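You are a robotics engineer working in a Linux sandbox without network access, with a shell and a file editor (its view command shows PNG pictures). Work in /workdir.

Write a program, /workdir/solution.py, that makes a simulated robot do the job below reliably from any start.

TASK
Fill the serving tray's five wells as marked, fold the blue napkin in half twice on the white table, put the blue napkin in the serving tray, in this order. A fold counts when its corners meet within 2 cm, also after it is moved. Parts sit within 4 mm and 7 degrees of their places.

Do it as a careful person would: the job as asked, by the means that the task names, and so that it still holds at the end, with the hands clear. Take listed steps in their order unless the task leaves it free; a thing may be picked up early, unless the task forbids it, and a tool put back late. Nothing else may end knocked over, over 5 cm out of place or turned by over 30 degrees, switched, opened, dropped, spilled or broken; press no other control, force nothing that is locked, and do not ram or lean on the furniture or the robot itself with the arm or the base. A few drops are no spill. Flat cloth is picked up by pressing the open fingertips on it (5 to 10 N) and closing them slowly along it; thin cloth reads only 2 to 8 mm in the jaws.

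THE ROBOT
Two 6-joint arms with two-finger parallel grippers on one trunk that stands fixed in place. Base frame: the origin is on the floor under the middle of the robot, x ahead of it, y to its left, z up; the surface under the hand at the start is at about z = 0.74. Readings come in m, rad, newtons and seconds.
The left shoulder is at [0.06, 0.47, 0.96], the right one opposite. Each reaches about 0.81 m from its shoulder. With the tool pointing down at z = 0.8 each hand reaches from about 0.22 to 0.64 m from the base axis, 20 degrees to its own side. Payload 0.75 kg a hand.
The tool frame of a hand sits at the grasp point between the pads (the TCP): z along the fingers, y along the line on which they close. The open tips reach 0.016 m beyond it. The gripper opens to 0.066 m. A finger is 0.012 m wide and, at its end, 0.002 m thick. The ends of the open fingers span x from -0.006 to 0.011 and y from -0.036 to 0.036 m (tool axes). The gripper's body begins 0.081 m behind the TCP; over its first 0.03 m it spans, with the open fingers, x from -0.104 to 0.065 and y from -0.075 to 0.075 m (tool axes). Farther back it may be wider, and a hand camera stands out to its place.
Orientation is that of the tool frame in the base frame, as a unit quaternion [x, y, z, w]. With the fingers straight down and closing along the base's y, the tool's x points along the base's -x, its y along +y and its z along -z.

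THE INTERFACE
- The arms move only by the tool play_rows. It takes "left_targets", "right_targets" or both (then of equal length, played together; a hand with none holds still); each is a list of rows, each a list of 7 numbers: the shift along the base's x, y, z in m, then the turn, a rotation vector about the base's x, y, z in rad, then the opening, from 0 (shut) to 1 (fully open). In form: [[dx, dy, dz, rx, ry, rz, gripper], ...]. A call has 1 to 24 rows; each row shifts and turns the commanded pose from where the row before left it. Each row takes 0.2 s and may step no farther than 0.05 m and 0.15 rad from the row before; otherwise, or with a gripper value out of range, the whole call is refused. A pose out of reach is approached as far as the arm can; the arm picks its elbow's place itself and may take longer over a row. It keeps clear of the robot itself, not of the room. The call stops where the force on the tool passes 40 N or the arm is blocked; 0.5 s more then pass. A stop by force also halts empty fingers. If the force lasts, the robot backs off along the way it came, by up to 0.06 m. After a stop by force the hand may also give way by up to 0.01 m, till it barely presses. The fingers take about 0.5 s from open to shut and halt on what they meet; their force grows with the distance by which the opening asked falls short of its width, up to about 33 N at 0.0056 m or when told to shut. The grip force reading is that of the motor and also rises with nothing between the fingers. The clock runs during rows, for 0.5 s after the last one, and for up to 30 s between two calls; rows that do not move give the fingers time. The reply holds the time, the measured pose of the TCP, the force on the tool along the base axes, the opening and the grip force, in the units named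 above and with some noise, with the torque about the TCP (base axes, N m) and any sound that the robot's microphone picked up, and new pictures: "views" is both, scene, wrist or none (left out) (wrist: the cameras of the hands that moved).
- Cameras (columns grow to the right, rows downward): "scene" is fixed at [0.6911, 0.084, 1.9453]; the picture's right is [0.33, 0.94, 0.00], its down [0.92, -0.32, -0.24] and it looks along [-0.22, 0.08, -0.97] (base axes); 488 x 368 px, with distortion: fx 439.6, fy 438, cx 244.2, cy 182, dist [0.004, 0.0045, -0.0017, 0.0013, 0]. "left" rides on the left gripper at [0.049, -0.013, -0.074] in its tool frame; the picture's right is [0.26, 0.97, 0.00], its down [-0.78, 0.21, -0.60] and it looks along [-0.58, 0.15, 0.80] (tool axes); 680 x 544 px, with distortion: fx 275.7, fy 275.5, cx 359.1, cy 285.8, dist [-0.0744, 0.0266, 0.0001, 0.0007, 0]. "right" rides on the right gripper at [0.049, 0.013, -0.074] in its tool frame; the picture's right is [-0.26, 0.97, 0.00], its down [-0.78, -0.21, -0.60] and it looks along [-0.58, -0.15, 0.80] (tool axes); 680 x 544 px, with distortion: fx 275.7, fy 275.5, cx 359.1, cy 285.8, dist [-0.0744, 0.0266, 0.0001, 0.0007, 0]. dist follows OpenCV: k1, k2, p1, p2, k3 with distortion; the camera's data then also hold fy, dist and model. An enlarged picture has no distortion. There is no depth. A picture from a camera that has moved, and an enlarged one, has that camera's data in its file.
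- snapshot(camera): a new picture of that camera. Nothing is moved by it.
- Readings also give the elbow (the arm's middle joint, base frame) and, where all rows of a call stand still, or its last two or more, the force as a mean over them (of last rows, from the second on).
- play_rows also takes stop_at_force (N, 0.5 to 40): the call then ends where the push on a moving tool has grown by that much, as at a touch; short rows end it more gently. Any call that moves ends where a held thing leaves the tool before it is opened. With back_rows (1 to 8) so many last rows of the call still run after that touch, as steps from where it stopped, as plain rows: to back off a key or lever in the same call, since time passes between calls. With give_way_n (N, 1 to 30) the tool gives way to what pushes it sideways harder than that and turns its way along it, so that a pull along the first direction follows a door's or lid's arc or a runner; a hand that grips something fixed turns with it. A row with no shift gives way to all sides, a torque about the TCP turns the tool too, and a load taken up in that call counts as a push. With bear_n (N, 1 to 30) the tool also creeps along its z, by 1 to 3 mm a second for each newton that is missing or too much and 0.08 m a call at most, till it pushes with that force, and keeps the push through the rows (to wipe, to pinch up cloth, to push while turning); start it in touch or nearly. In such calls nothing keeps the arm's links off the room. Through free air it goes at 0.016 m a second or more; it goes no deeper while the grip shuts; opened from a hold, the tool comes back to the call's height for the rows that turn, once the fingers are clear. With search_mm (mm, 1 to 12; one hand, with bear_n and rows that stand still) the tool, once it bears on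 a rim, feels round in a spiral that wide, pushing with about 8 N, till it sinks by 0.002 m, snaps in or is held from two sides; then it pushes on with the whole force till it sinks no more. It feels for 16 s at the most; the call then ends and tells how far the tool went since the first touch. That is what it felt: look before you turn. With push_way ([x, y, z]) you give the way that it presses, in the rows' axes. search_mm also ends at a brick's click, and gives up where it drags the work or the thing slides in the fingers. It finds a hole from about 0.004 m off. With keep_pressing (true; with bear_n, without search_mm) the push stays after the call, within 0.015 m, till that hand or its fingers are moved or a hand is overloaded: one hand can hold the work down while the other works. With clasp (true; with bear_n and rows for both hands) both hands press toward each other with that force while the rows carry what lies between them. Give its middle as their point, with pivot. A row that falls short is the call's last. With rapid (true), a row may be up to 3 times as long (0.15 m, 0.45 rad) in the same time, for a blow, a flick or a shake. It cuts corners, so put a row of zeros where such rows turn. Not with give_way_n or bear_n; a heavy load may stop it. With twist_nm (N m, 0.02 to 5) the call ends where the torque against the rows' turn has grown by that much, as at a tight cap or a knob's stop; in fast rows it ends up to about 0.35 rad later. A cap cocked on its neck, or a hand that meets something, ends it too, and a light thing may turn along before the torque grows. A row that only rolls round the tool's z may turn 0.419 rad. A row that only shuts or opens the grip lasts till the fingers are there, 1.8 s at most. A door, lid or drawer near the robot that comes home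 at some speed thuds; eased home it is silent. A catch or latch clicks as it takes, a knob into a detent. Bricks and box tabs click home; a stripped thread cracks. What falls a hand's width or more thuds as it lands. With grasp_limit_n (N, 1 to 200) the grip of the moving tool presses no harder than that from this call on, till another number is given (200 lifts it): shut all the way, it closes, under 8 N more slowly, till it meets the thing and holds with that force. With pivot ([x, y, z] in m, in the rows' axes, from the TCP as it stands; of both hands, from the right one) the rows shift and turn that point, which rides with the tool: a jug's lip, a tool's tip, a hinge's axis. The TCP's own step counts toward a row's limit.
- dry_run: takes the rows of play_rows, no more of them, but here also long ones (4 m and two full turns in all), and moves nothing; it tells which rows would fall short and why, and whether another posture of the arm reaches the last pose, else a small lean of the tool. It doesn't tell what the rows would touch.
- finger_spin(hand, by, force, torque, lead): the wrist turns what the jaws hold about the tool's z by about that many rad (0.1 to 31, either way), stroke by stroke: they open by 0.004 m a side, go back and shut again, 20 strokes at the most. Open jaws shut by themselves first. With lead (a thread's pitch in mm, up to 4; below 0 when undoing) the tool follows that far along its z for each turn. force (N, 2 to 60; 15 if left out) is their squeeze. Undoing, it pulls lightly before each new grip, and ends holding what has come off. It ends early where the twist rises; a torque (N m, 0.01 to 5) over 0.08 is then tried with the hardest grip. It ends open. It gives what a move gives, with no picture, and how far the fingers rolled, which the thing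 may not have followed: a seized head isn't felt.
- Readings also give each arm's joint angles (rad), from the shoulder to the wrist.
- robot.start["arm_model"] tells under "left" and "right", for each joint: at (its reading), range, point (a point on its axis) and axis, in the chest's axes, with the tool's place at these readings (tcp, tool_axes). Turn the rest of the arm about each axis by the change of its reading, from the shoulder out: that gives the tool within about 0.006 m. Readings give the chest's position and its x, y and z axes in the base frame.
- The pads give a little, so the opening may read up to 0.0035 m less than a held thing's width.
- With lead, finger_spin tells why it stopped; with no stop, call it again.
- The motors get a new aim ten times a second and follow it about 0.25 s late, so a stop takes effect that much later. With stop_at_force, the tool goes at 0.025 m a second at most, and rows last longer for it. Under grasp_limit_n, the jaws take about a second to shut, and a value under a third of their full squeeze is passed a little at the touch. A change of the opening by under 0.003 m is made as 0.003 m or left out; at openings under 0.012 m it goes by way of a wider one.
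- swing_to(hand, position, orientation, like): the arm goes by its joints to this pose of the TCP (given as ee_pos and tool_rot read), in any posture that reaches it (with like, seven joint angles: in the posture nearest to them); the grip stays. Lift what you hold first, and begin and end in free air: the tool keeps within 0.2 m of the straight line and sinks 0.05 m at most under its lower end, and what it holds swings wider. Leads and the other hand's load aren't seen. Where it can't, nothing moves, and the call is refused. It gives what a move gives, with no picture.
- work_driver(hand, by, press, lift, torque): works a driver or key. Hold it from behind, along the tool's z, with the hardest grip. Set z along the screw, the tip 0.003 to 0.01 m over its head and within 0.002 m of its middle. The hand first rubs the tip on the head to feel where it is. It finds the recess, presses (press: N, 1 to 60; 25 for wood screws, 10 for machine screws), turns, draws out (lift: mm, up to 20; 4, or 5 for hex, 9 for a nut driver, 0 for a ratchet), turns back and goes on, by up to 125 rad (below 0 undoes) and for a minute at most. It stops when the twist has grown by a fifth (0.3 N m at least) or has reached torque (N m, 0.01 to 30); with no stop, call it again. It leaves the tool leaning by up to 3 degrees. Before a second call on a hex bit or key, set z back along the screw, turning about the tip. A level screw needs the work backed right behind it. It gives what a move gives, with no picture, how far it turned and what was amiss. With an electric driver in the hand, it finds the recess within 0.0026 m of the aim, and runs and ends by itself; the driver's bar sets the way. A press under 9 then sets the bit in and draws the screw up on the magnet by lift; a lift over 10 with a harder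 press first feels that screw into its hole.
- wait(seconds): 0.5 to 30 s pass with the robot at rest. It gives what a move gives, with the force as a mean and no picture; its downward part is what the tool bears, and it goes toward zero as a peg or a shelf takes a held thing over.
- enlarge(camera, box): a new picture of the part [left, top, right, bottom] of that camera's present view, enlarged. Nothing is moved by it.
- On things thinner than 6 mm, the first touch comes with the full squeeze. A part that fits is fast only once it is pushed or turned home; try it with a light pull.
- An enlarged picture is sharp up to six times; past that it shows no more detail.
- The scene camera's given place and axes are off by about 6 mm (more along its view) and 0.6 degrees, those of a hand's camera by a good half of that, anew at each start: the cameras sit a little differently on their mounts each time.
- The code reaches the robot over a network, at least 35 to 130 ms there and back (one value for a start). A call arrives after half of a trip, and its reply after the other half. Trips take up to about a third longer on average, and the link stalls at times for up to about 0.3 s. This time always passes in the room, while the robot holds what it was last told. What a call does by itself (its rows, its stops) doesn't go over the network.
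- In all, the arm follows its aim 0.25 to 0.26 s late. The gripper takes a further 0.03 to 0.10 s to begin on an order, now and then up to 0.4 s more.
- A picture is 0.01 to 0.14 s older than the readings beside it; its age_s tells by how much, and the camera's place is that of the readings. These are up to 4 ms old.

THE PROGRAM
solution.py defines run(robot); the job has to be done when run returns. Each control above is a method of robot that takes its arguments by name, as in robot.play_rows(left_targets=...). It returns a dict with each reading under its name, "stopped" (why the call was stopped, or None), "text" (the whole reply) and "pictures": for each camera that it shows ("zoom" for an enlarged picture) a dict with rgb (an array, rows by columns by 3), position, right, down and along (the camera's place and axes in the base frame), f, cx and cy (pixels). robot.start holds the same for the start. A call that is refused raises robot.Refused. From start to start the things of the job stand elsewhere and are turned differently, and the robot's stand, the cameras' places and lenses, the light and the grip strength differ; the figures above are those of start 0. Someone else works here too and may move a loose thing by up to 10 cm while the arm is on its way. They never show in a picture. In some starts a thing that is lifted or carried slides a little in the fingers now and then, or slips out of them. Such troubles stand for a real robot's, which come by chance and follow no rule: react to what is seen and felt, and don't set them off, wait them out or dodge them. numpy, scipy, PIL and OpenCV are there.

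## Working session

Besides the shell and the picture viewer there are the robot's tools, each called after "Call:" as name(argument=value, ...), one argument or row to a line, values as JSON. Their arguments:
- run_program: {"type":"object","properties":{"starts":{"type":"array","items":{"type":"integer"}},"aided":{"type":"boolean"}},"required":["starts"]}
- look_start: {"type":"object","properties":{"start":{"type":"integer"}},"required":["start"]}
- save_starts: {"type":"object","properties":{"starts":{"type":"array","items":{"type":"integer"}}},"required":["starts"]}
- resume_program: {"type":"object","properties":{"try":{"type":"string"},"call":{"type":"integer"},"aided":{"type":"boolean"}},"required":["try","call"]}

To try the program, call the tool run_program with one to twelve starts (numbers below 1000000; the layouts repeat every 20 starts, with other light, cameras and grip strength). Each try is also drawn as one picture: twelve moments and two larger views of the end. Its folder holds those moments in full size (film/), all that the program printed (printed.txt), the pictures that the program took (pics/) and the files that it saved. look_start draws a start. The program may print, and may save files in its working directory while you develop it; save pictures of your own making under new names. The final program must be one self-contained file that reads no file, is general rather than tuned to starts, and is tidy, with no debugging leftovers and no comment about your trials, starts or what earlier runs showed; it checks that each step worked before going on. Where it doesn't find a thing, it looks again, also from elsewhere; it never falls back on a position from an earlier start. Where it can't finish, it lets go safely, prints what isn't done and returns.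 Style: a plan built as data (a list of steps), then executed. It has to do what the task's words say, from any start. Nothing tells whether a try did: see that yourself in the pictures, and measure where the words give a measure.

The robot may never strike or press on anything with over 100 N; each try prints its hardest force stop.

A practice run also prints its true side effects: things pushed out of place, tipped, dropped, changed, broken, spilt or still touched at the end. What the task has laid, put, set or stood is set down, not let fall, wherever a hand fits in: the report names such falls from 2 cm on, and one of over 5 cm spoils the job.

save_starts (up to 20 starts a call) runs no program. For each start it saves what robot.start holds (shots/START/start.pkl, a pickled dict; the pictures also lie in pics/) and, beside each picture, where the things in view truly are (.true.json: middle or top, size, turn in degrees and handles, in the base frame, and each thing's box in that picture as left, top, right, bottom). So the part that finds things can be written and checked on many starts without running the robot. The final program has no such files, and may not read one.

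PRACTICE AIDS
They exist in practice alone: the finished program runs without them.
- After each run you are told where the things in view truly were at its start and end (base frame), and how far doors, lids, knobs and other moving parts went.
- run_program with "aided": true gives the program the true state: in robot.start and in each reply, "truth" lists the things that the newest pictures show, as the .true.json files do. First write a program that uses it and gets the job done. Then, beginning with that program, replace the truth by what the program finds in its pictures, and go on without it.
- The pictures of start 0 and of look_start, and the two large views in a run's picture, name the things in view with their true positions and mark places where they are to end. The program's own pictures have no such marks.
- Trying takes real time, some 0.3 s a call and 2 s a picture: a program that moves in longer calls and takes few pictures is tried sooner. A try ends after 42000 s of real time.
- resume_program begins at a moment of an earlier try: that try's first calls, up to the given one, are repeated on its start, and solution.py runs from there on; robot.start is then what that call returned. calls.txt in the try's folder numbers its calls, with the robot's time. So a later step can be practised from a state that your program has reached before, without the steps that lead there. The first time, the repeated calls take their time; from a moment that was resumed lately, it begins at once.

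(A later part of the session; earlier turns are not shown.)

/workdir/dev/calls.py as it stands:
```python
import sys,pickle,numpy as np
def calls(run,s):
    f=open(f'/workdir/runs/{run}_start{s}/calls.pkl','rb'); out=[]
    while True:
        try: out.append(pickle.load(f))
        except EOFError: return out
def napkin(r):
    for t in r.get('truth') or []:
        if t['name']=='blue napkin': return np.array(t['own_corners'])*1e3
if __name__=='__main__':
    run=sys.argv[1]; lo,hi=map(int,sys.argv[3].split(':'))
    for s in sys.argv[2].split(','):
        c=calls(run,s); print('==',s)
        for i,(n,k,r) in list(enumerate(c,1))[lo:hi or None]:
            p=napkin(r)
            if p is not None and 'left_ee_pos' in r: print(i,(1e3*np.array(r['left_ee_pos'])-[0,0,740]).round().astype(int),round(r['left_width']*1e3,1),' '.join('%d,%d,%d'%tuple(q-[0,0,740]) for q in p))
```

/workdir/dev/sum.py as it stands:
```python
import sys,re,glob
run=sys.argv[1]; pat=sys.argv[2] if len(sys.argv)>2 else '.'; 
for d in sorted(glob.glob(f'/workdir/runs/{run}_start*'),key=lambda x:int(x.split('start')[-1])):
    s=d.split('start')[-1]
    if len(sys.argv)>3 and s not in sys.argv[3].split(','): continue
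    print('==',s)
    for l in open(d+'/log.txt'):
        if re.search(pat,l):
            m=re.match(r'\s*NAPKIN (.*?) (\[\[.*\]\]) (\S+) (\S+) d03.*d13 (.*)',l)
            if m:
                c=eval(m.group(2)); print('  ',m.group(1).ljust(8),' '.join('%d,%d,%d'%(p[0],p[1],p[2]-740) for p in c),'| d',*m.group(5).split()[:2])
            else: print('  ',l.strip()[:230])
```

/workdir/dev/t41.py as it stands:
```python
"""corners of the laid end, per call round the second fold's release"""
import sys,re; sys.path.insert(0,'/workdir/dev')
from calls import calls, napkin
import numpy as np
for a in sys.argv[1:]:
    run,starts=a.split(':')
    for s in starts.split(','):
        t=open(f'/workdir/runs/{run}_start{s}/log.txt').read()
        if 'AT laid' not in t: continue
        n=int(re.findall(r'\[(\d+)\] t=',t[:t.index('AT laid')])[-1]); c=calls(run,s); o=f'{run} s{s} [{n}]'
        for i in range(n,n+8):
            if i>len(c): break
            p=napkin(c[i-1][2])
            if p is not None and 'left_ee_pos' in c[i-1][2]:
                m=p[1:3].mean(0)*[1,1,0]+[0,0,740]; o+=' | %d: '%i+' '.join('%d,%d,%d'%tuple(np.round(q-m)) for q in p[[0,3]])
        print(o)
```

```bash
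cd /workdir && cp -r src dev/src_037 && python3 dev/t41.py 036:0,1,3,4,6,7,9,10,14,17,18,19 037:0,1,3,4,6,7,9,10,14,17,18,19 && python3 dev/sum.py 036 'SPREAD' | cut -c1-200
```

```text
036 s0 [169] | 169: -8,64,21 -16,54,31 | 170: -9,61,22 -18,52,31 | 171: -8,61,22 -18,52,31 | 172: -8,61,23 -18,51,31 | 173: -4,58,24 -4,-14,12 | 174: 12,-8,2 -1,-13,2 | 175: 12,-8,2 -1,-13,2 | 176: 12,-8,2 -1,-13,2
036 s1 [171] | 171: -16,62,19 -15,44,35 | 172: -13,56,21 -17,42,34 | 173: -13,56,22 -17,42,34 | 174: -12,54,23 -17,40,34 | 175: 7,-10,3 -1,-14,2 | 176: 7,-10,3 -1,-14,2 | 177: 7,-10,3 -1,-14,2 | 178: 7,-10,3 -1,-14,2
036 s3 [229] | 229: 0,60,30 -14,50,35 | 230: -2,58,31 -17,50,35 | 231: -2,58,31 -18,50,35 | 232: -2,58,31 -18,50,35 | 233: 4,-4,2 -8,-6,3 | 234: 4,-4,2 -8,-6,3 | 235: 4,-4,2 -8,-6,3 | 236: 4,-4,2 -8,-6,3
036 s4 [144] | 144: -4,64,23 -10,44,35 | 145: -4,56,28 -14,40,35 | 146: -4,56,28 -14,40,35 | 147: -5,56,29 -14,40,35 | 148: 2,26,33 -6,-14,2 | 149: 6,-4,2 -4,-12,2 | 150: 6,-4,2 -4,-12,2 | 151: 6,-4,2 -4,-12,2
036 s7 [132] | 132: -10,79,10 -9,50,36 | 133: -12,78,10 -10,49,36 | 134: -12,78,10 -11,49,36 | 135: -12,78,10 -11,49,36 | 136: 11,1,1 -2,-4,2 | 137: 11,1,1 -2,-4,2 | 138: 11,1,1 -2,-4,2 | 139: 11,1,1 -2,-4,2
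036 s9 [121] | 121: -2,56,31 -14,48,33 | 122: -4,54,31 -14,48,34 | 123: -4,54,31 -14,48,34 | 124: -4,54,31 -14,47,34 | 125: 4,-4,3 -6,-11,2 | 126: 4,-4,3 -6,-11,2 | 127: 4,-4,3 -6,-11,2 | 128: 4,-4,3 -6,-11,2
036 s10 [206] | 206: 9,70,24 -3,58,33 | 207: 8,70,24 -4,57,33 | 208: 8,70,24 -4,57,33 | 209: 8,70,24 -4,57,33 | 210: 0,74,10 -7,56,27 | 211: 8,74,2 -2,-16,1 | 212: 8,74,2 -2,-16,1 | 213: 8,74,2 -2,-16,1
036 s14 [132] | 132: 4,54,27 -12,49,31 | 133: 2,52,29 -15,48,31 | 134: 2,52,29 -15,48,31 | 135: 2,52,29 -15,47,31 | 136: 7,-1,1 -6,-4,3 | 137: 7,-1,1 -6,-4,3 | 138: 7,-1,1 -6,-4,3 | 139: 7,-1,1 -6,-4,3
036 s17 [202] | 202: -8,68,22 -14,52,34 | 203: -10,68,21 -16,50,34 | 204: -10,66,21 -16,50,34 | 205: -10,66,21 -16,50,34 | 206: -13,66,9 -15,47,26 | 207: -4,67,4 -1,-24,1 | 208: -4,67,4 -1,-24,1 | 209: -4,67,4 -1,-24,1
036 s18 [132] | 132: -2,78,17 -4,44,35 | 133: -1,78,18 -4,44,35 | 134: -1,78,18 -4,42,35 | 135: -1,78,18 -4,42,35 | 136: 13,4,1 0,0,2 | 137: 13,4,1 0,0,2 | 138: 13,4,1 0,0,2 | 139: 13,4,1 0,0,2
036 s19 [120] | 120: -4,60,29 -14,52,33 | 121: -4,60,29 -14,50,33 | 122: -4,60,29 -14,51,33 | 123: -4,59,29 -14,51,33 | 124: 1,-4,3 -10,-12,3 | 125: 1,-4,3 -10,-12,3 | 126: 1,-4,3 -10,-12,3 | 127: 1,-4,3 -10,-12,3
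037 s0 [50] | 50: 6,78,8 0,67,24 | 51: 4,79,8 1,66,25 | 52: 4,79,8 0,66,25 | 53: 4,79,9 0,65,26 | 54: 0,82,11 -2,68,20 | 55: 17,-2,3 3,-18,1 | 56: 17,-2,3 3,-18,1 | 57: 17,-2,3 3,-18,1
037 s3 [50] | 50: 0,60,28 -12,52,34 | 51: -2,59,29 -14,51,34 | 52: -2,59,29 -14,51,34 | 53: -2,60,29 -14,50,34 | 54: 4,0,2 -6,-2,2 | 55: 4,0,2 -6,-2,2 | 56: 4,0,2 -6,-2,2 | 57: 4,0,2 -6,-2,2
037 s6 [66] | 66: 9,72,11 -5,58,31 | 67: 9,72,10 -5,58,32 | 68: 8,72,10 -5,58,31 | 69: 8,72,10 -5,58,31 | 70: 21,21,5 5,1,2 | 71: 21,21,5 5,1,2 | 72: 21,21,5 5,1,2 | 73: 21,21,5 5,1,2
037 s9 [58] | 58: -6,64,18 -14,48,35 | 59: -6,64,16 -14,48,35 | 60: -6,62,15 -14,46,35 | 61: -6,63,15 -14,47,35 | 62: -4,60,11 -10,46,23 | 63: 6,-28,1 -4,-30,1 | 64: 6,-28,1 -4,-30,1 | 65: 6,-28,1 -4,-30,1
037 s14 [61] | 61: -3,67,13 -10,47,35 | 62: -4,66,14 -11,45,35 | 63: -4,66,14 -11,45,35 | 64: -4,66,14 -12,45,35 | 65: -6,65,6 0,-26,1 | 66: 13,-22,1 0,-26,1 | 67: 13,-22,1 0,-26,1 | 68: 13,-22,1 0,-26,1
037 s18 [61] | 61: -4,75,20 -12,53,37 | 62: -4,75,20 -12,53,36 | 63: -4,75,20 -12,53,36 | 64: -5,75,20 -12,52,36 | 65: -6,72,4 -12,57,23 | 66: 14,-14,1 2,-17,1 | 67: 14,-14,1 2,-17,1 | 68: 14,-14,1 2,-17,1
== 0
   SPREAD fold1 371 [[4, 368, 1], [1, 3, 1], [-1, -3, 1], [-10, 364, 2]] at [521, -359] top 0.758 0.51
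   SPREAD ironed 370 [[2, 368, 1], [0, 2, 1], [0, -2, 1], [-12, 363, 2]] at [520, -352] top 0.759 0.51
   SPREAD left off 16 [[11, -9, 2], [0, 2, 1], [0, -2, 1], [-2, -13, 2]] at [551, -84] top 0.763 0.27
   SPREAD before carry 16 [[-10, 11, 2], [-1, -2, 1], [1, 2, 1], [4, 12, 2]] at [551, -84] top 0.763 0.27
   SPREAD towing 30 [[22, -4, 1], [1, 2, 1], [-1, -2, 1], [-7, -11, 2]] at [549, -65] top 0.817 0.24
   SPREAD towing 35 [[26, -1, 1], [2, 2, 1], [-2, -2, 1], [-8, -11, 2]] at [620, 22] top 0.821 0.24
   SPREAD towing 41 [[27, 11, 16], [1, 2, 1], [-1, -2, 1], [-4, -12, 1]] at [673, 130] top 0.819 0.25
   SPREAD towing 42 [[27, 17, 7], [1, 2, 7], [-1, -2, 7], [-4, -10, 9]] at [674, 214] top 0.779 0.27
   SPREAD END 41 [[-28, -16, 7], [-1, -1, 7], [1, 1, 7], [4, 9, 9]] at [674, 213] top 0.77 0.28
== 1
   SPREAD fold1 372 [[3, 369, 1], [0, 3, 1], [0, -3, 1], [-8, 364, 2]] at [527, -288] top 0.763 0.52
   SPREAD ironed 373 [[3, 370, 1], [0, 3, 1], [0, -3, 1], [-8, 364, 2]] at [527, -288] top 0.764 0.52
   SPREAD left off 16 [[5, -12, 3], [-1, 3, 1], [1, -3, 2], [-3, -13, 2]] at [553, -61] top 0.762 0.26
   SPREAD before carry 16 [[-4, 12, 3], [0, -3, 1], [0, 3, 2], [5, 13, 2]] at [553, -61] top 0.762 0.26
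   SPREAD towing 16 [[7, -9, 3], [-1, 3, 1], [1, -3, 2], [-3, -13, 2]] at [530, 10] top 0.82 0.21
   SPREAD towing 17 [[5, -9, 3], [0, 3, 1], [0, -3, 2], [-5, -13, 2]] at [516, 116] top 0.819 0.21
   SPREAD towing 16 [[8, 1, 3], [0, 2, 1], [0, -2, 1], [-7, -3, 1]] at [510, 192] top 0.824 0.23
   SPREAD towing 14 [[7, 0, 8], [0, 1, 7], [0, -1, 8], [-7, -2, 9]] at [525, 277] top 0.785 0.25
   SPREAD END 15 [[-8, -2, 8], [0, -1, 7], [0, 1, 8], [6, 4, 9]] at [525, 277] top 0.768 0.27
== 3
   SPREAD fold1 370 [[1, 368, 1], [-1, 2, 1], [1, -2, 2], [-20, 363, 2]] at [521, -321] top 0.762 0.51
   SPREAD ironed 370 [[1, 368, 1], [-1, 2, 1], [1, -2, 2], [-20, 363, 2]] at [521, -321] top 0.762 0.51
   SPREAD left off 12 [[4, -4, 2], [0, 2, 1], [0, -2, 2], [-8, -5, 3]] at [551, -87] top 0.766 0.27
   SPREAD before carry 12 [[-4, 4, 2], [0, -2, 1], [0, 2, 2], [8, 5, 3]] at [551, -87] top 0.766 0.27
   SPREAD towing 14 [[4, -11, 2], [-1, 3, 1], [1, -3, 2], [-6, -5, 2]] at [562, -32] top 0.823 0.21
   SPREAD towing 14 [[6, -10, 2], [-1, 3, 1], [1, -3, 2], [-5, -6, 2]] at [626, 79] top 0.822 0.21
   SPREAD towing 12 [[8, -4, 22], [-1, 1, 22], [1, -1, 23], [-4, -3, 24]] at [636, 204] top 0.847 0.2
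   SPREAD towing 14 [[8, -7, 9], [-1, 4, 7], [1, -4, 7], [-3, -5, 8]] at [620, 289] top 0.789 0.23
   SPREAD END 14 [[-6, 9, 8], [0, -4, 7], [0, 4, 7], [3, 4, 8]] at [620, 289] top 0.773 0.25
== 4
   SPREAD fold1 370 [[2, 367, 1], [0, 3, 1], [0, -3, 1], [-12, 363, 2]] at [530, -273] top 0.763 0.51
   SPREAD ironed 370 [[2, 367, 1], [0, 3, 1], [0, -3, 1], [-12, 362, 2]] at [530, -272] top 0.763 0.51
   SPREAD left off 16 [[6, -5, 2], [0, 3, 1], [0, -3, 2], [-5, -12, 2]] at [549, -58] top 0.772 0.26
   SPREAD before carry 16 [[-6, 6, 2], [0, -3, 1], [0, 3, 2], [7, 12, 2]] at [549, -58] top 0.772 0.26
   SPREAD towing 16 [[6, 1, 3], [-1, 2, 1], [1, -2, 2], [-2, -13, 2]] at [529, 43] top 0.831 0.21
   SPREAD towing 17 [[7, 0, 3], [0, 3, 1], [0, -3, 2], [-4, -13, 2]] at [506, 122] top 0.83 0.22
   SPREAD towing 19 [[10, 2, 28], [0, 0, 27], [0, 0, 30], [-4, -6, 37]] at [499, 217] top 0.829 0.19
   SPREAD towing 19 [[11, 5, 9], [1, 1, 7], [-1, -1, 8], [-5, -7, 8]] at [503, 270] top 0.786 0.23
   SPREAD END 19 [[-10, -5, 8], [0, -1, 7], [0, 1, 8], [4, 8, 8]] at [503, 270] top 0.777 0.27
== 6
   SPREAD fold1 370 [[3, 368, 1], [0, 2, 1], [0, -2, 1], [-9, 363, 2]] at [527, -293] top 0.758 0.52
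   SPREAD ironed 371 [[-1, 369, 1], [0, 2, 1], [0, -2, 1], [-6, 364, 2]] at [530, -284] top 0.761 0.51
== 7
   SPREAD fold1 370 [[7, 368, 1], [0, 2, 1], [0, -2, 2], [-7, 366, 2]] at [527, -287] top 0.76 0.51
   SPREAD ironed 369 [[6, 368, 1], [1, 1, 1], [-1, -1, 2], [-7, 365, 2]] at [527, -286] top 0.76 0.51
   SPREAD left off 14 [[11, 0, 1], [0, 1, 1], [0, -1, 1], [-2, -4, 2]] at [538, -63] top 0.768 0.27
   SPREAD before carry 14 [[-11, 1, 1], [0, -1, 1], [0, 1, 1], [3, 4, 2]] at [538, -63] top 0.768 0.27
   SPREAD towing 28 [[16, 19, 1], [0, 1, 1], [0, -1, 1], [-2, -2, 2]] at [510, 48] top 0.844 0.19
   SPREAD towing 37 [[22, 24, 5], [1, 1, 1], [-1, -1, 1], [-7, 0, 2]] at [480, 168] top 0.877 0.17
   SPREAD towing 46 [[30, 27, 26], [1, -1, 33], [-1, 1, 34], [-7, 0, 35]] at [499, 282] top 0.831 0.18
   SPREAD towing 50 [[34, 30, 7], [1, -1, 7], [-1, 1, 8], [-8, 2, 9]] at [488, 317] top 0.793 0.25
   SPREAD END 50 [[-34, -29, 7], [-1, 1, 7], [1, -1, 8], [8, 0, 9]] at [488, 317] top 0.773 0.28
== 9
   SPREAD fold1 368 [[2, 367, 1], [0, 2, 1], [0, -2, 2], [-10, 363, 2]] at [528, -314] top 0.757 0.51
   SPREAD ironed 368 [[2, 367, 1], [0, 2, 1], [0, -2, 2], [-11, 363, 2]] at [528, -314] top 0.757 0.51
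   SPREAD left off 13 [[4, -5, 3], [0, 1, 1], [0, -1, 2], [-7, -10, 2]] at [559, -70] top 0.778 0.26
   SPREAD before carry 13 [[-4, 5, 3], [0, -1, 1], [0, 1, 2], [7, 10, 2]] at [559, -70] top 0.778 0.26
   SPREAD towing 14 [[5, -2, 3], [0, 1, 1], [0, -1, 2], [-4, -12, 2]] at [537, 23] top 0.816 0.23
   SPREAD towing 14 [[5, -2, 3], [0, 2, 1], [0, -2, 2], [-5, -12, 2]] at [499, 104] top 0.817 0.23
   SPREAD towing 20 [[8, -3, 17], [-1, 0, 2], [1, 0, 3], [-5, -7, 1]] at [479, 176] top 0.817 0.23
   SPREAD towing 18 [[8, 4, 9], [0, 1, 7], [0, -1, 8], [-5, -8, 8]] at [483, 243] top 0.781 0.25
   SPREAD END 17 [[-8, -5, 9], [0, -1, 7], [0, 1, 8], [5, 7, 8]] at [483, 243] top 0.78 0.26
== 10
   SPREAD fold1 371 [[2, 369, 1], [1, 2, 1], [-1, -2, 1], [-9, 364, 2]] at [509, -328] top 0.758 0.51
   SPREAD ironed 371 [[3, 369, 1], [1, 2, 1], [-1, -2, 1], [-9, 364, 2]] at [509, -328] top 0.758 0.51
   SPREAD left off 91 [[6, 75, 2], [0, 2, 1], [0, -2, 1], [-1, -16, 1]] at [506, -121] top 0.769 0.26
== 14
   SPREAD fold1 370 [[5, 368, 1], [2, 2, 1], [-2, -2, 1], [-15, 364, 2]] at [518, -309] top 0.761 0.51
   SPREAD ironed 370 [[0, 368, 1], [2, 2, 1], [-2, -2, 1], [-19, 364, 2]] at [519, -303] top 0.759 0.51
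   SPREAD left off 14 [[7, -1, 1], [1, 2, 1], [-1, -2, 1], [-6, -4, 3]] at [540, -86] top 0.765 0.27
   SPREAD before carry 14 [[-7, 2, 1], [-1, -2, 1], [1, 2, 1], [6, 3, 3]] at [540, -86] top 0.765 0.27
   SPREAD towing 14 [[6, -5, 1], [2, 2, 1], [-2, -2, 1], [-8, -2, 2]] at [544, 22] top 0.847 0.18
   SPREAD towing 14 [[9, -4, 1], [2, 2, 1], [-2, -2, 1], [-6, -4, 2]] at [587, 149] top 0.872 0.16
   SPREAD towing 19 [[13, 1, 75], [-1, -1, 62], [1, 1, 64], [1, -1, 68]] at [580, 278] top 0.822 0.16
   SPREAD towing 12 [[11, -1, 8], [1, 1, 7], [-1, -1, 8], [-2, -2, 8]] at [579, 323] top 0.78 0.24
   SPREAD END 12 [[-10, 3, 8], [-1, 0, 7], [1, 0, 8], [2, 1, 9]] at [579, 323] top 0.766 0.26
== 17
   SPREAD fold1 372 [[2, 369, 1], [1, 3, 1], [-1, -3, 1], [-13, 364, 2]] at [545, -289] top 0.761 0.52
   SPREAD ironed 372 [[2, 369, 1], [1, 3, 1], [-1, -3, 1], [-13, 364, 2]] at [545, -289] top 0.761 0.52
   SPREAD left off 92 [[4, 68, 4], [0, 2, 1], [0, -2, 1], [-4, -24, 1]] at [552, -60] top 0.774 0.27
== 18
   SPREAD fold1 368 [[5, 367, 1], [2, 1, 1], [-2, -1, 1], [-8, 362, 2]] at [539, -304] top 0.761 0.52
   SPREAD ironed 368 [[5, 367, 1], [2, 1, 1], [-2, -1, 1], [-8, 362, 2]] at [539, -304] top 0.761 0.52
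   SPREAD left off 15 [[13, 2, 1], [1, 1, 1], [-1, -1, 1], [0, 1, 2]] at [554, -76] top 0.767 0.27
   SPREAD before carry 15 [[-13, -2, 1], [-1, -1, 1], [1, 1, 1], [0, -1, 2]] at [554, -76] top 0.767 0.27
   SPREAD towing 16 [[14, 3, 1], [1, 2, 1], [-1, -2, 1], [1, -1, 2]] at [531, 20] top 0.818 0.22
   SPREAD towing 15 [[14, 2, 1], [1, 2, 1], [-1, -2, 1], [0, -1, 2]] at [502, 104] top 0.817 0.22
   SPREAD towing 18 [[17, 1, 1], [2, 1, 1], [-2, -1, 1], [4, 4, 2]] at [486, 154] top 0.819 0.24
   SPREAD towing 17 [[16, -1, 7], [1, 0, 7], [-1, 0, 8], [5, 4, 8]] at [502, 213] top 0.783 0.26
   SPREAD END 18 [[-16, -5, 7], [-1, 0, 7], [1, 0, 8], [-3, -6, 8]] at [502, 213] top 0.769 0.27
== 19
   SPREAD fold1 368 [[4, 366, 1], [-1, 2, 1], [1, -2, 2], [-10, 361, 2]] at [526, -290] top 0.761 0.52
   SPREAD ironed 368 [[5, 366, 1], [-1, 2, 1], [1, -2, 2], [-10, 361, 2]] at [526, -290] top 0.761 0.52
   SPREAD left off 17 [[1, -4, 3], [-1, 2, 1], [1, -2, 2], [-11, -11, 3]] at [555, -79] top 0.78 0.27
   SPREAD before carry 17 [[-1, 4, 3], [1, -2, 1], [-1, 2, 2], [11, 11, 3]] at [555, -79] top 0.78 0.27
   SPREAD towing 31 [[15, 4, 1], [0, 2, 1], [0, -2, 2], [-13, -9, 2]] at [566, -3] top 0.832 0.21
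   SPREAD towing 33 [[18, 3, 1], [0, 2, 1], [0, -2, 2], [-14, -7, 2]] at [597, 76] top 0.833 0.21
   SPREAD towing 44 [[25, 5, 24], [0, 1, 2], [0, -1, 2], [-12, -6, 2]] at [628, 160] top 0.835 0.22
   SPREAD towing 47 [[31, 15, 7], [0, 2, 7], [0, -2, 8], [-11, -5, 8]] at [648, 225] top 0.803 0.25
   SPREAD END 46 [[-26, -22, 7], [0, -1, 7], [0, 1, 8], [9, 8, 8]] at [648, 225] top 0.788 0.28
```

```bash
cd /workdir && for r in 035 036 037; do python3 dev/sum.py $r 'held|AT shut|AT drawn|AT laid|left off' | cut -c1-190; done
```

```text
== 1
== 0
   [66] t=141.8 (184) | l [418.2 219.8 829.4] e[-4.6 -4.1 -7.6] F[-0.  2.  8.] w52.8 the left tool went since the first touch: [-0.0046, -0.0039, -0.0077] stopped in row 3 (left hand): it sa
   SEARCH stopped in row 3 (left hand): it sank and bears again, or is held from two sides; the commanded pose is now the measured one
   AT shut tip off [0, -1, 4] corners from goal [[48, 27, 15], [43, -337, 1], [43, -341, 1], [37, 17, 22]] top 0.766 w 1.9
   held [45, 27, -9]
   [148] t=299.7 (544) | r [348.2 -40.5 809.5] e[ 21.7  -1.5 -32.4] F[ 0. -0.  1.] w0.0 stopped in row 4 (right hand): the held thing left the tool; the commanded pose is now the measured on
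   [156] t=317.1 (591) | r [347.8 -36.1 812.2] e[ 19.2  -2.8 -29.6] F[2. 2. 1.] w0.0 stopped in row 4 (right hand): the held thing left the tool; the commanded pose is now the measured one s
   AT drawn tip off [-49, 215, 194] corners from goal [[-1, 243, 194], [0, 3, 1], [0, -1, 1], [-11, 232, 208]] top 0.95 w 1.9
   AT laid tip off [-45, 36, 19] corners from goal [[1, 64, 21], [2, 1, 1], [0, -3, 1], [-10, 55, 31]] top 0.775 w 1.9
   SPREAD left off 16 [[11, -9, 2], [0, 2, 1], [0, -2, 1], [-2, -13, 2]] at [551, -84] top 0.763 0.27
== 1
   [15] t=40.1 (63) | l [626.9 348.1 800.8] e[-5.1  2.6 -6.3] F[-1.  1.  8.] w39.6 the left tool went since the first touch: [-0.0048, 0.0028, -0.0067] stopped in row 3 (left hand): it sank 
   SEARCH stopped in row 3 (left hand): it sank and bears again, or is held from two sides; the commanded pose is now the measured one
   AT shut tip off [1, -2, 5] corners from goal [[43, 30, 17], [42, -334, 1], [43, -340, 1], [36, 21, 22]] top 0.769 w 1.8
   held [43, 29, -11]
   AT drawn tip off [-42, 216, 188] corners from goal [[3, 246, 193], [-2, 5, 1], [-1, 0, 1], [-3, 234, 203]] top 0.946 w 1.8
   AT laid tip off [-43, 40, 14] corners from goal [[-6, 74, 19], [0, 12, 1], [1, 6, 1], [-8, 56, 35]] top 0.775 w 1.8
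   SPREAD left off 16 [[5, -12, 3], [-1, 3, 1], [1, -3, 2], [-3, -13, 2]] at [553, -61] top 0.762 0.26
== 3
   AT shut tip off [-1, -1, 4] corners from goal [[45, 23, 23], [43, -337, 1], [45, -341, 2], [29, 17, 26]] top 0.768 w 2.1
   held [43, 28, -9]
   AT drawn tip off [-56, 225, 187] corners from goal [[-10, 251, 201], [-1, 2, 1], [-1, -1, 2], [-25, 240, 206]] top 0.946 w 2.1
   AT laid tip off [-43, 38, 14] corners from goal [[3, 60, 30], [-2, 1, 1], [-2, -2, 2], [-13, 52, 35]] top 0.775 w 2.1
   SPREAD left off 12 [[4, -4, 2], [0, 2, 1], [0, -2, 2], [-8, -5, 3]] at [551, -87] top 0.766 0.27
== 4
   [53] t=104.5 (139) | l [590.7 230.1 799. ] e[ -1.4  -0.5 -12.4] F[-4.  2.  7.] w25.5 the left tool went since the first touch: [-0.0013, -0.0004, -0.0122] stopped in row 3 (left hand): it
   SEARCH stopped in row 3 (left hand): it sank and bears again, or is held from two sides; the commanded pose is now the measured one
   AT shut tip off [-1, -1, 6] corners from goal [[48, 29, 20], [44, -333, 1], [45, -338, 1], [37, 22, 22]] top 0.767 w 2.0
   held [48, 30, -11]
   AT drawn tip off [-61, 224, 188] corners from goal [[-16, 258, 198], [-1, 5, 1], [0, 0, 1], [-20, 245, 200]] top 0.946 w 2.0
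   AT laid tip off [-47, 40, 13] corners from goal [[-1, 69, 23], [-2, 8, 1], [-1, 3, 2], [-9, 50, 35]] top 0.775 w 2.0
   SPREAD left off 16 [[6, -5, 2], [0, 3, 1], [0, -3, 2], [-5, -12, 2]] at [549, -58] top 0.772 0.26
== 6
   AT shut tip off [-2, -1, 3] corners from goal [[47, 31, 10], [46, -334, 1], [45, -338, 1], [40, 26, 14]] top 0.764 w 2.0
   held [50, 29, -9]
   [134] t=255.0 (491) | r [381.6  38.1 794.9] e[ 4.8 -9.7 -8.5] F[-0. -1. -1.] w0.0 | l [485.1  66.6 797.9] e[ 0.2  1.4 -2.5] F[-3.  1.  1.] w1.9 stopped in row 4 (right hand): the held thi
   TROUBLE an arm was stopped on its way (stopped in row 4 (right hand): the held thing left the tool; the commanded pose is now the measured one)
== 7
   AT shut tip off [0, -1, 6] corners from goal [[52, 30, 18], [45, -333, 1], [45, -335, 2], [40, 27, 19]] top 0.766 w 2.0
   held [46, 31, -11]
   AT drawn tip off [-49, 216, 187] corners from goal [[-7, 258, 178], [-1, 1, 1], [-2, -2, 1], [-9, 246, 194]] top 0.945 w 2.0
   AT laid tip off [-46, 39, 12] corners from goal [[-7, 83, 10], [-3, 3, 1], [-3, 1, 1], [-8, 53, 36]] top 0.776 w 2.0
   SPREAD left off 14 [[11, 0, 1], [0, 1, 1], [0, -1, 1], [-2, -4, 2]] at [538, -63] top 0.768 0.27
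== 9
   AT shut tip off [-1, 0, 3] corners from goal [[46, 26, 20], [45, -336, 1], [45, -339, 2], [36, 21, 23]] top 0.765 w 2.2
   held [43, 29, -9]
   AT drawn tip off [-56, 226, 187] corners from goal [[-6, 249, 196], [0, 3, 1], [0, 1, 2], [-17, 244, 202]] top 0.944 w 1.9
   AT laid tip off [-44, 38, 13] corners from goal [[5, 59, 31], [0, 5, 1], [1, 2, 2], [-7, 53, 33]] top 0.777 w 1.9
   SPREAD left off 13 [[4, -5, 3], [0, 1, 1], [0, -1, 2], [-7, -10, 2]] at [559, -70] top 0.778 0.26
== 10
   AT shut tip off [2, -1, 4] corners from goal [[48, 27, 18], [45, -337, 1], [44, -340, 1], [38, 20, 20]] top 0.765 w 2.0
   held [43, 29, -10]
   AT drawn tip off [-49, 233, 186] corners from goal [[-6, 265, 197], [0, 2, 1], [-1, 0, 1], [-14, 253, 201]] top 0.943 w 2.0
   AT laid tip off [-42, 39, 16] corners from goal [[4, 65, 24], [-3, -4, 1], [-5, -7, 1], [-8, 53, 33]] top 0.773 w 2.0
   SPREAD left off 91 [[6, 75, 2], [0, 2, 1], [0, -2, 1], [-1, -16, 1]] at [506, -121] top 0.769 0.26
== 14
   AT shut tip off [0, 0, 4] corners from goal [[41, 31, 8], [47, -336, 1], [44, -340, 1], [31, 18, 23]] top 0.764 w 2.1
   held [42, 27, -10]
   AT drawn tip off [-56, 225, 190] corners from goal [[-9, 251, 200], [2, 4, 1], [0, -1, 1], [-23, 240, 205]] top 0.946 w 2.1
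   AT laid tip off [-40, 39, 14] corners from goal [[9, 55, 27], [2, 3, 1], [-1, -1, 1], [-9, 51, 31]] top 0.771 w 2.1
   SPREAD left off 14 [[7, -1, 1], [1, 2, 1], [-1, -2, 1], [-6, -4, 3]] at [540, -86] top 0.765 0.27
== 17
   [63] t=130.3 (149) | l [550.5 327.8 866.9] e[  79.4 -129.2   34.9] F[-4.  1. -1.] w0.0 stopped in row 6 (left hand): the held thing left the tool; the commanded pose is now the measured o
   NOT SEATED an arm was stopped on its way (stopped in row 6 (left hand): the held thing left the tool; the commanded pose is now the measured one)
   AT shut tip off [1, -1, 6] corners from goal [[49, 28, 20], [45, -335, 1], [44, -340, 1], [38, 20, 23]] top 0.768 w 2.0
   held [45, 29, -11]
   AT drawn tip off [-35, 214, 190] corners from goal [[11, 247, 194], [2, 5, 1], [-1, 0, 1], [6, 235, 201]] top 0.947 w 2.0
   AT laid tip off [-44, 39, 13] corners from goal [[1, 68, 22], [2, 2, 1], [1, -3, 1], [-7, 53, 34]] top 0.774 w 2.0
   SPREAD left off 92 [[4, 68, 4], [0, 2, 1], [0, -2, 1], [-4, -24, 1]] at [552, -60] top 0.774 0.27
== 18
   AT shut tip off [0, -1, 4] corners from goal [[65, 30, 6], [44, -333, 1], [42, -337, 1], [51, 25, 10]] top 0.764 w 2.2
   held [56, 30, -10]
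   AT drawn tip off [-54, 218, 188] corners from goal [[-37, 279, 160], [0, 1, 1], [-3, -3, 1], [-37, 264, 169]] top 0.942 w 2.2
   AT laid tip off [-56, 38, 13] corners from goal [[1, 77, 17], [-2, -1, 1], [-5, -4, 1], [-4, 42, 35]] top 0.775 w 2.2
   SPREAD left off 15 [[13, 2, 1], [1, 1, 1], [-1, -1, 1], [0, 1, 2]] at [554, -76] top 0.767 0.27
== 19
   AT shut tip off [-2, -2, 4] corners from goal [[44, 26, 21], [41, -333, 1], [43, -337, 2], [34, 19, 25]] top 0.767 w 2.3
   held [45, 29, -10]
   AT drawn tip off [-58, 220, 188] corners from goal [[-11, 245, 199], [-1, 2, 1], [1, -1, 2], [-21, 237, 206]] top 0.947 w 2.0
   AT laid tip off [-46, 38, 14] corners from goal [[1, 63, 29], [0, 3, 1], [1, 0, 2], [-9, 54, 33]] top 0.78 w 2.0
   SPREAD left off 17 [[1, -4, 3], [-1, 2, 1], [1, -2, 2], [-11, -11, 3]] at [555, -79] top 0.78 0.27
== 0
   AT shut tip off [-1, 1, 3] corners from goal [[49, 18, 8], [22, -346, 1], [43, -340, 1], [32, 24, 16]] top 0.769 w 1.9
   held [42, 27, -9]
   AT drawn tip off [-40, 224, 187] corners from goal [[6, 251, 183], [-21, -7, 1], [-2, 0, 1], [-5, 242, 199]] top 0.941 w 1.9
   AT laid tip off [-44, 39, 13] corners from goal [[-5, 66, 8], [-26, -15, 1], [-6, -9, 1], [-11, 55, 24]] top 0.769 w 1.9
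   SPREAD left off 26 [[17, -4, 3], [-9, -4, 1], [9, 4, 1], [2, -18, 1]] at [512, -102] top 0.765 0.27
== 1
   AT shut tip off [0, -1, 5] corners from goal [[45, 27, 21], [43, -335, 1], [43, -340, 1], [35, 20, 24]] top 0.768 w 2.0
   held [43, 29, -11]
== 3
   AT shut tip off [-2, 0, 3] corners from goal [[47, 24, 23], [45, -337, 1], [44, -340, 1], [36, 19, 23]] top 0.767 w 2.1
   held [46, 28, -9]
   AT drawn tip off [-59, 226, 187] corners from goal [[-9, 252, 196], [1, 3, 1], [0, -1, 1], [-18, 243, 202]] top 0.944 w 1.8
   AT laid tip off [-47, 39, 13] corners from goal [[3, 60, 28], [0, 1, 1], [-1, -2, 1], [-10, 52, 34]] top 0.774 w 1.8
   SPREAD left off 10 [[4, -1, 2], [1, 1, 1], [-1, -1, 1], [-6, -2, 2]] at [549, -89] top 0.764 0.26
== 4
   AT shut tip off [-1, -1, 4] corners from goal [[47, 26, 22], [41, -333, 1], [43, -339, 2], [37, 21, 23]] top 0.767 w 2.0
   held [46, 30, -9]
== 6
   AT shut tip off [-1, -1, 4] corners from goal [[50, 13, 6], [15, -351, 1], [45, -339, 1], [26, 21, 21]] top 0.763 w 1.9
   held [45, 30, -9]
   AT drawn tip off [-52, 217, 188] corners from goal [[-15, 250, 184], [-32, -13, 1], [-1, -1, 1], [-24, 233, 203]] top 0.943 w 1.9
   AT laid tip off [-45, 38, 14] corners from goal [[-3, 65, 11], [-34, -11, 1], [-3, -1, 1], [-18, 53, 31]] top 0.771 w 1.9
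   SPREAD left off 46 [[23, 19, 5], [-16, -6, 1], [16, 6, 1], [5, 1, 2]] at [528, -81] top 0.76 0.29
== 7
   AT shut tip off [0, -2, 7] corners from goal [[48, 28, 20], [43, -336, 1], [43, -338, 2], [36, 25, 21]] top 0.767 w 2.0
   held [44, 30, -11]
== 9
   AT shut tip off [0, 0, 4] corners from goal [[52, 30, 19], [46, -333, 1], [47, -337, 2], [40, 26, 20]] top 0.765 w 2.2
   held [46, 30, -9]
   AT drawn tip off [-31, 216, 187] corners from goal [[8, 260, 181], [-1, 4, 1], [0, 1, 2], [5, 248, 193]] top 0.945 w 2.2
   AT laid tip off [-48, 39, 14] corners from goal [[1, 72, 18], [1, 9, 1], [2, 6, 2], [-9, 56, 35]] top 0.775 w 2.2
   SPREAD left off 32 [[3, -28, 1], [0, 2, 1], [0, -2, 2], [-7, -29, 1]] at [522, -65] top 0.766 0.27
== 10
== 14
   AT shut tip off [-2, 1, 4] corners from goal [[51, 29, 15], [45, -336, 1], [45, -339, 1], [37, 24, 19]] top 0.764 w 2.1
   held [45, 28, -9]
   AT drawn tip off [-32, 215, 188] corners from goal [[8, 255, 175], [0, 2, 1], [-1, 0, 1], [6, 241, 192]] top 0.942 w 2.1
   AT laid tip off [-45, 39, 15] corners from goal [[2, 70, 13], [-1, 3, 1], [-1, 1, 1], [-7, 51, 35]] top 0.775 w 2.1
   SPREAD left off 27 [[11, -23, 1], [0, 1, 1], [0, -1, 1], [-2, -26, 1]] at [514, -74] top 0.766 0.27
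== 17
   AT shut tip off [-1, -1, 5] corners from goal [[48, 12, 11], [11, -350, 1], [45, -339, 1], [34, 21, 24]] top 0.766 w 2.0
   held [43, 28, -10]
== 18
   AT shut tip off [0, 0, 3] corners from goal [[50, 29, 15], [44, -335, 1], [43, -337, 1], [37, 25, 16]] top 0.763 w 2.2
   held [44, 29, -9]
   AT drawn tip off [-27, 210, 185] corners from goal [[18, 246, 174], [-1, -1, 1], [-3, -2, 1], [14, 232, 190]] top 0.94 w 2.2
   AT laid tip off [-42, 38, 15] corners from goal [[6, 69, 20], [-3, -5, 1], [-5, -7, 1], [-5, 49, 37]] top 0.777 w 2.2
   SPREAD left off 21 [[12, -17, 1], [1, 1, 1], [-1, -1, 1], [-2, -17, 1]] at [547, -69] top 0.763 0.27
== 19
   AT shut tip off [0, -2, 5] corners from goal [[43, 28, 21], [42, -333, 1], [43, -337, 1], [36, 22, 22]] top 0.768 w 2.0
   held [45, 29, -10]Traceback (most recent call last):
  File "/workdir/dev/sum.py", line 7, in <module>
    for l in open(d+'/log.txt'):
             ~~~~^^^^^^^^^^^^^^
FileNotFoundError: [Errno 2] No such file or directory: '/workdir/runs/035_start1/log.txt'
```

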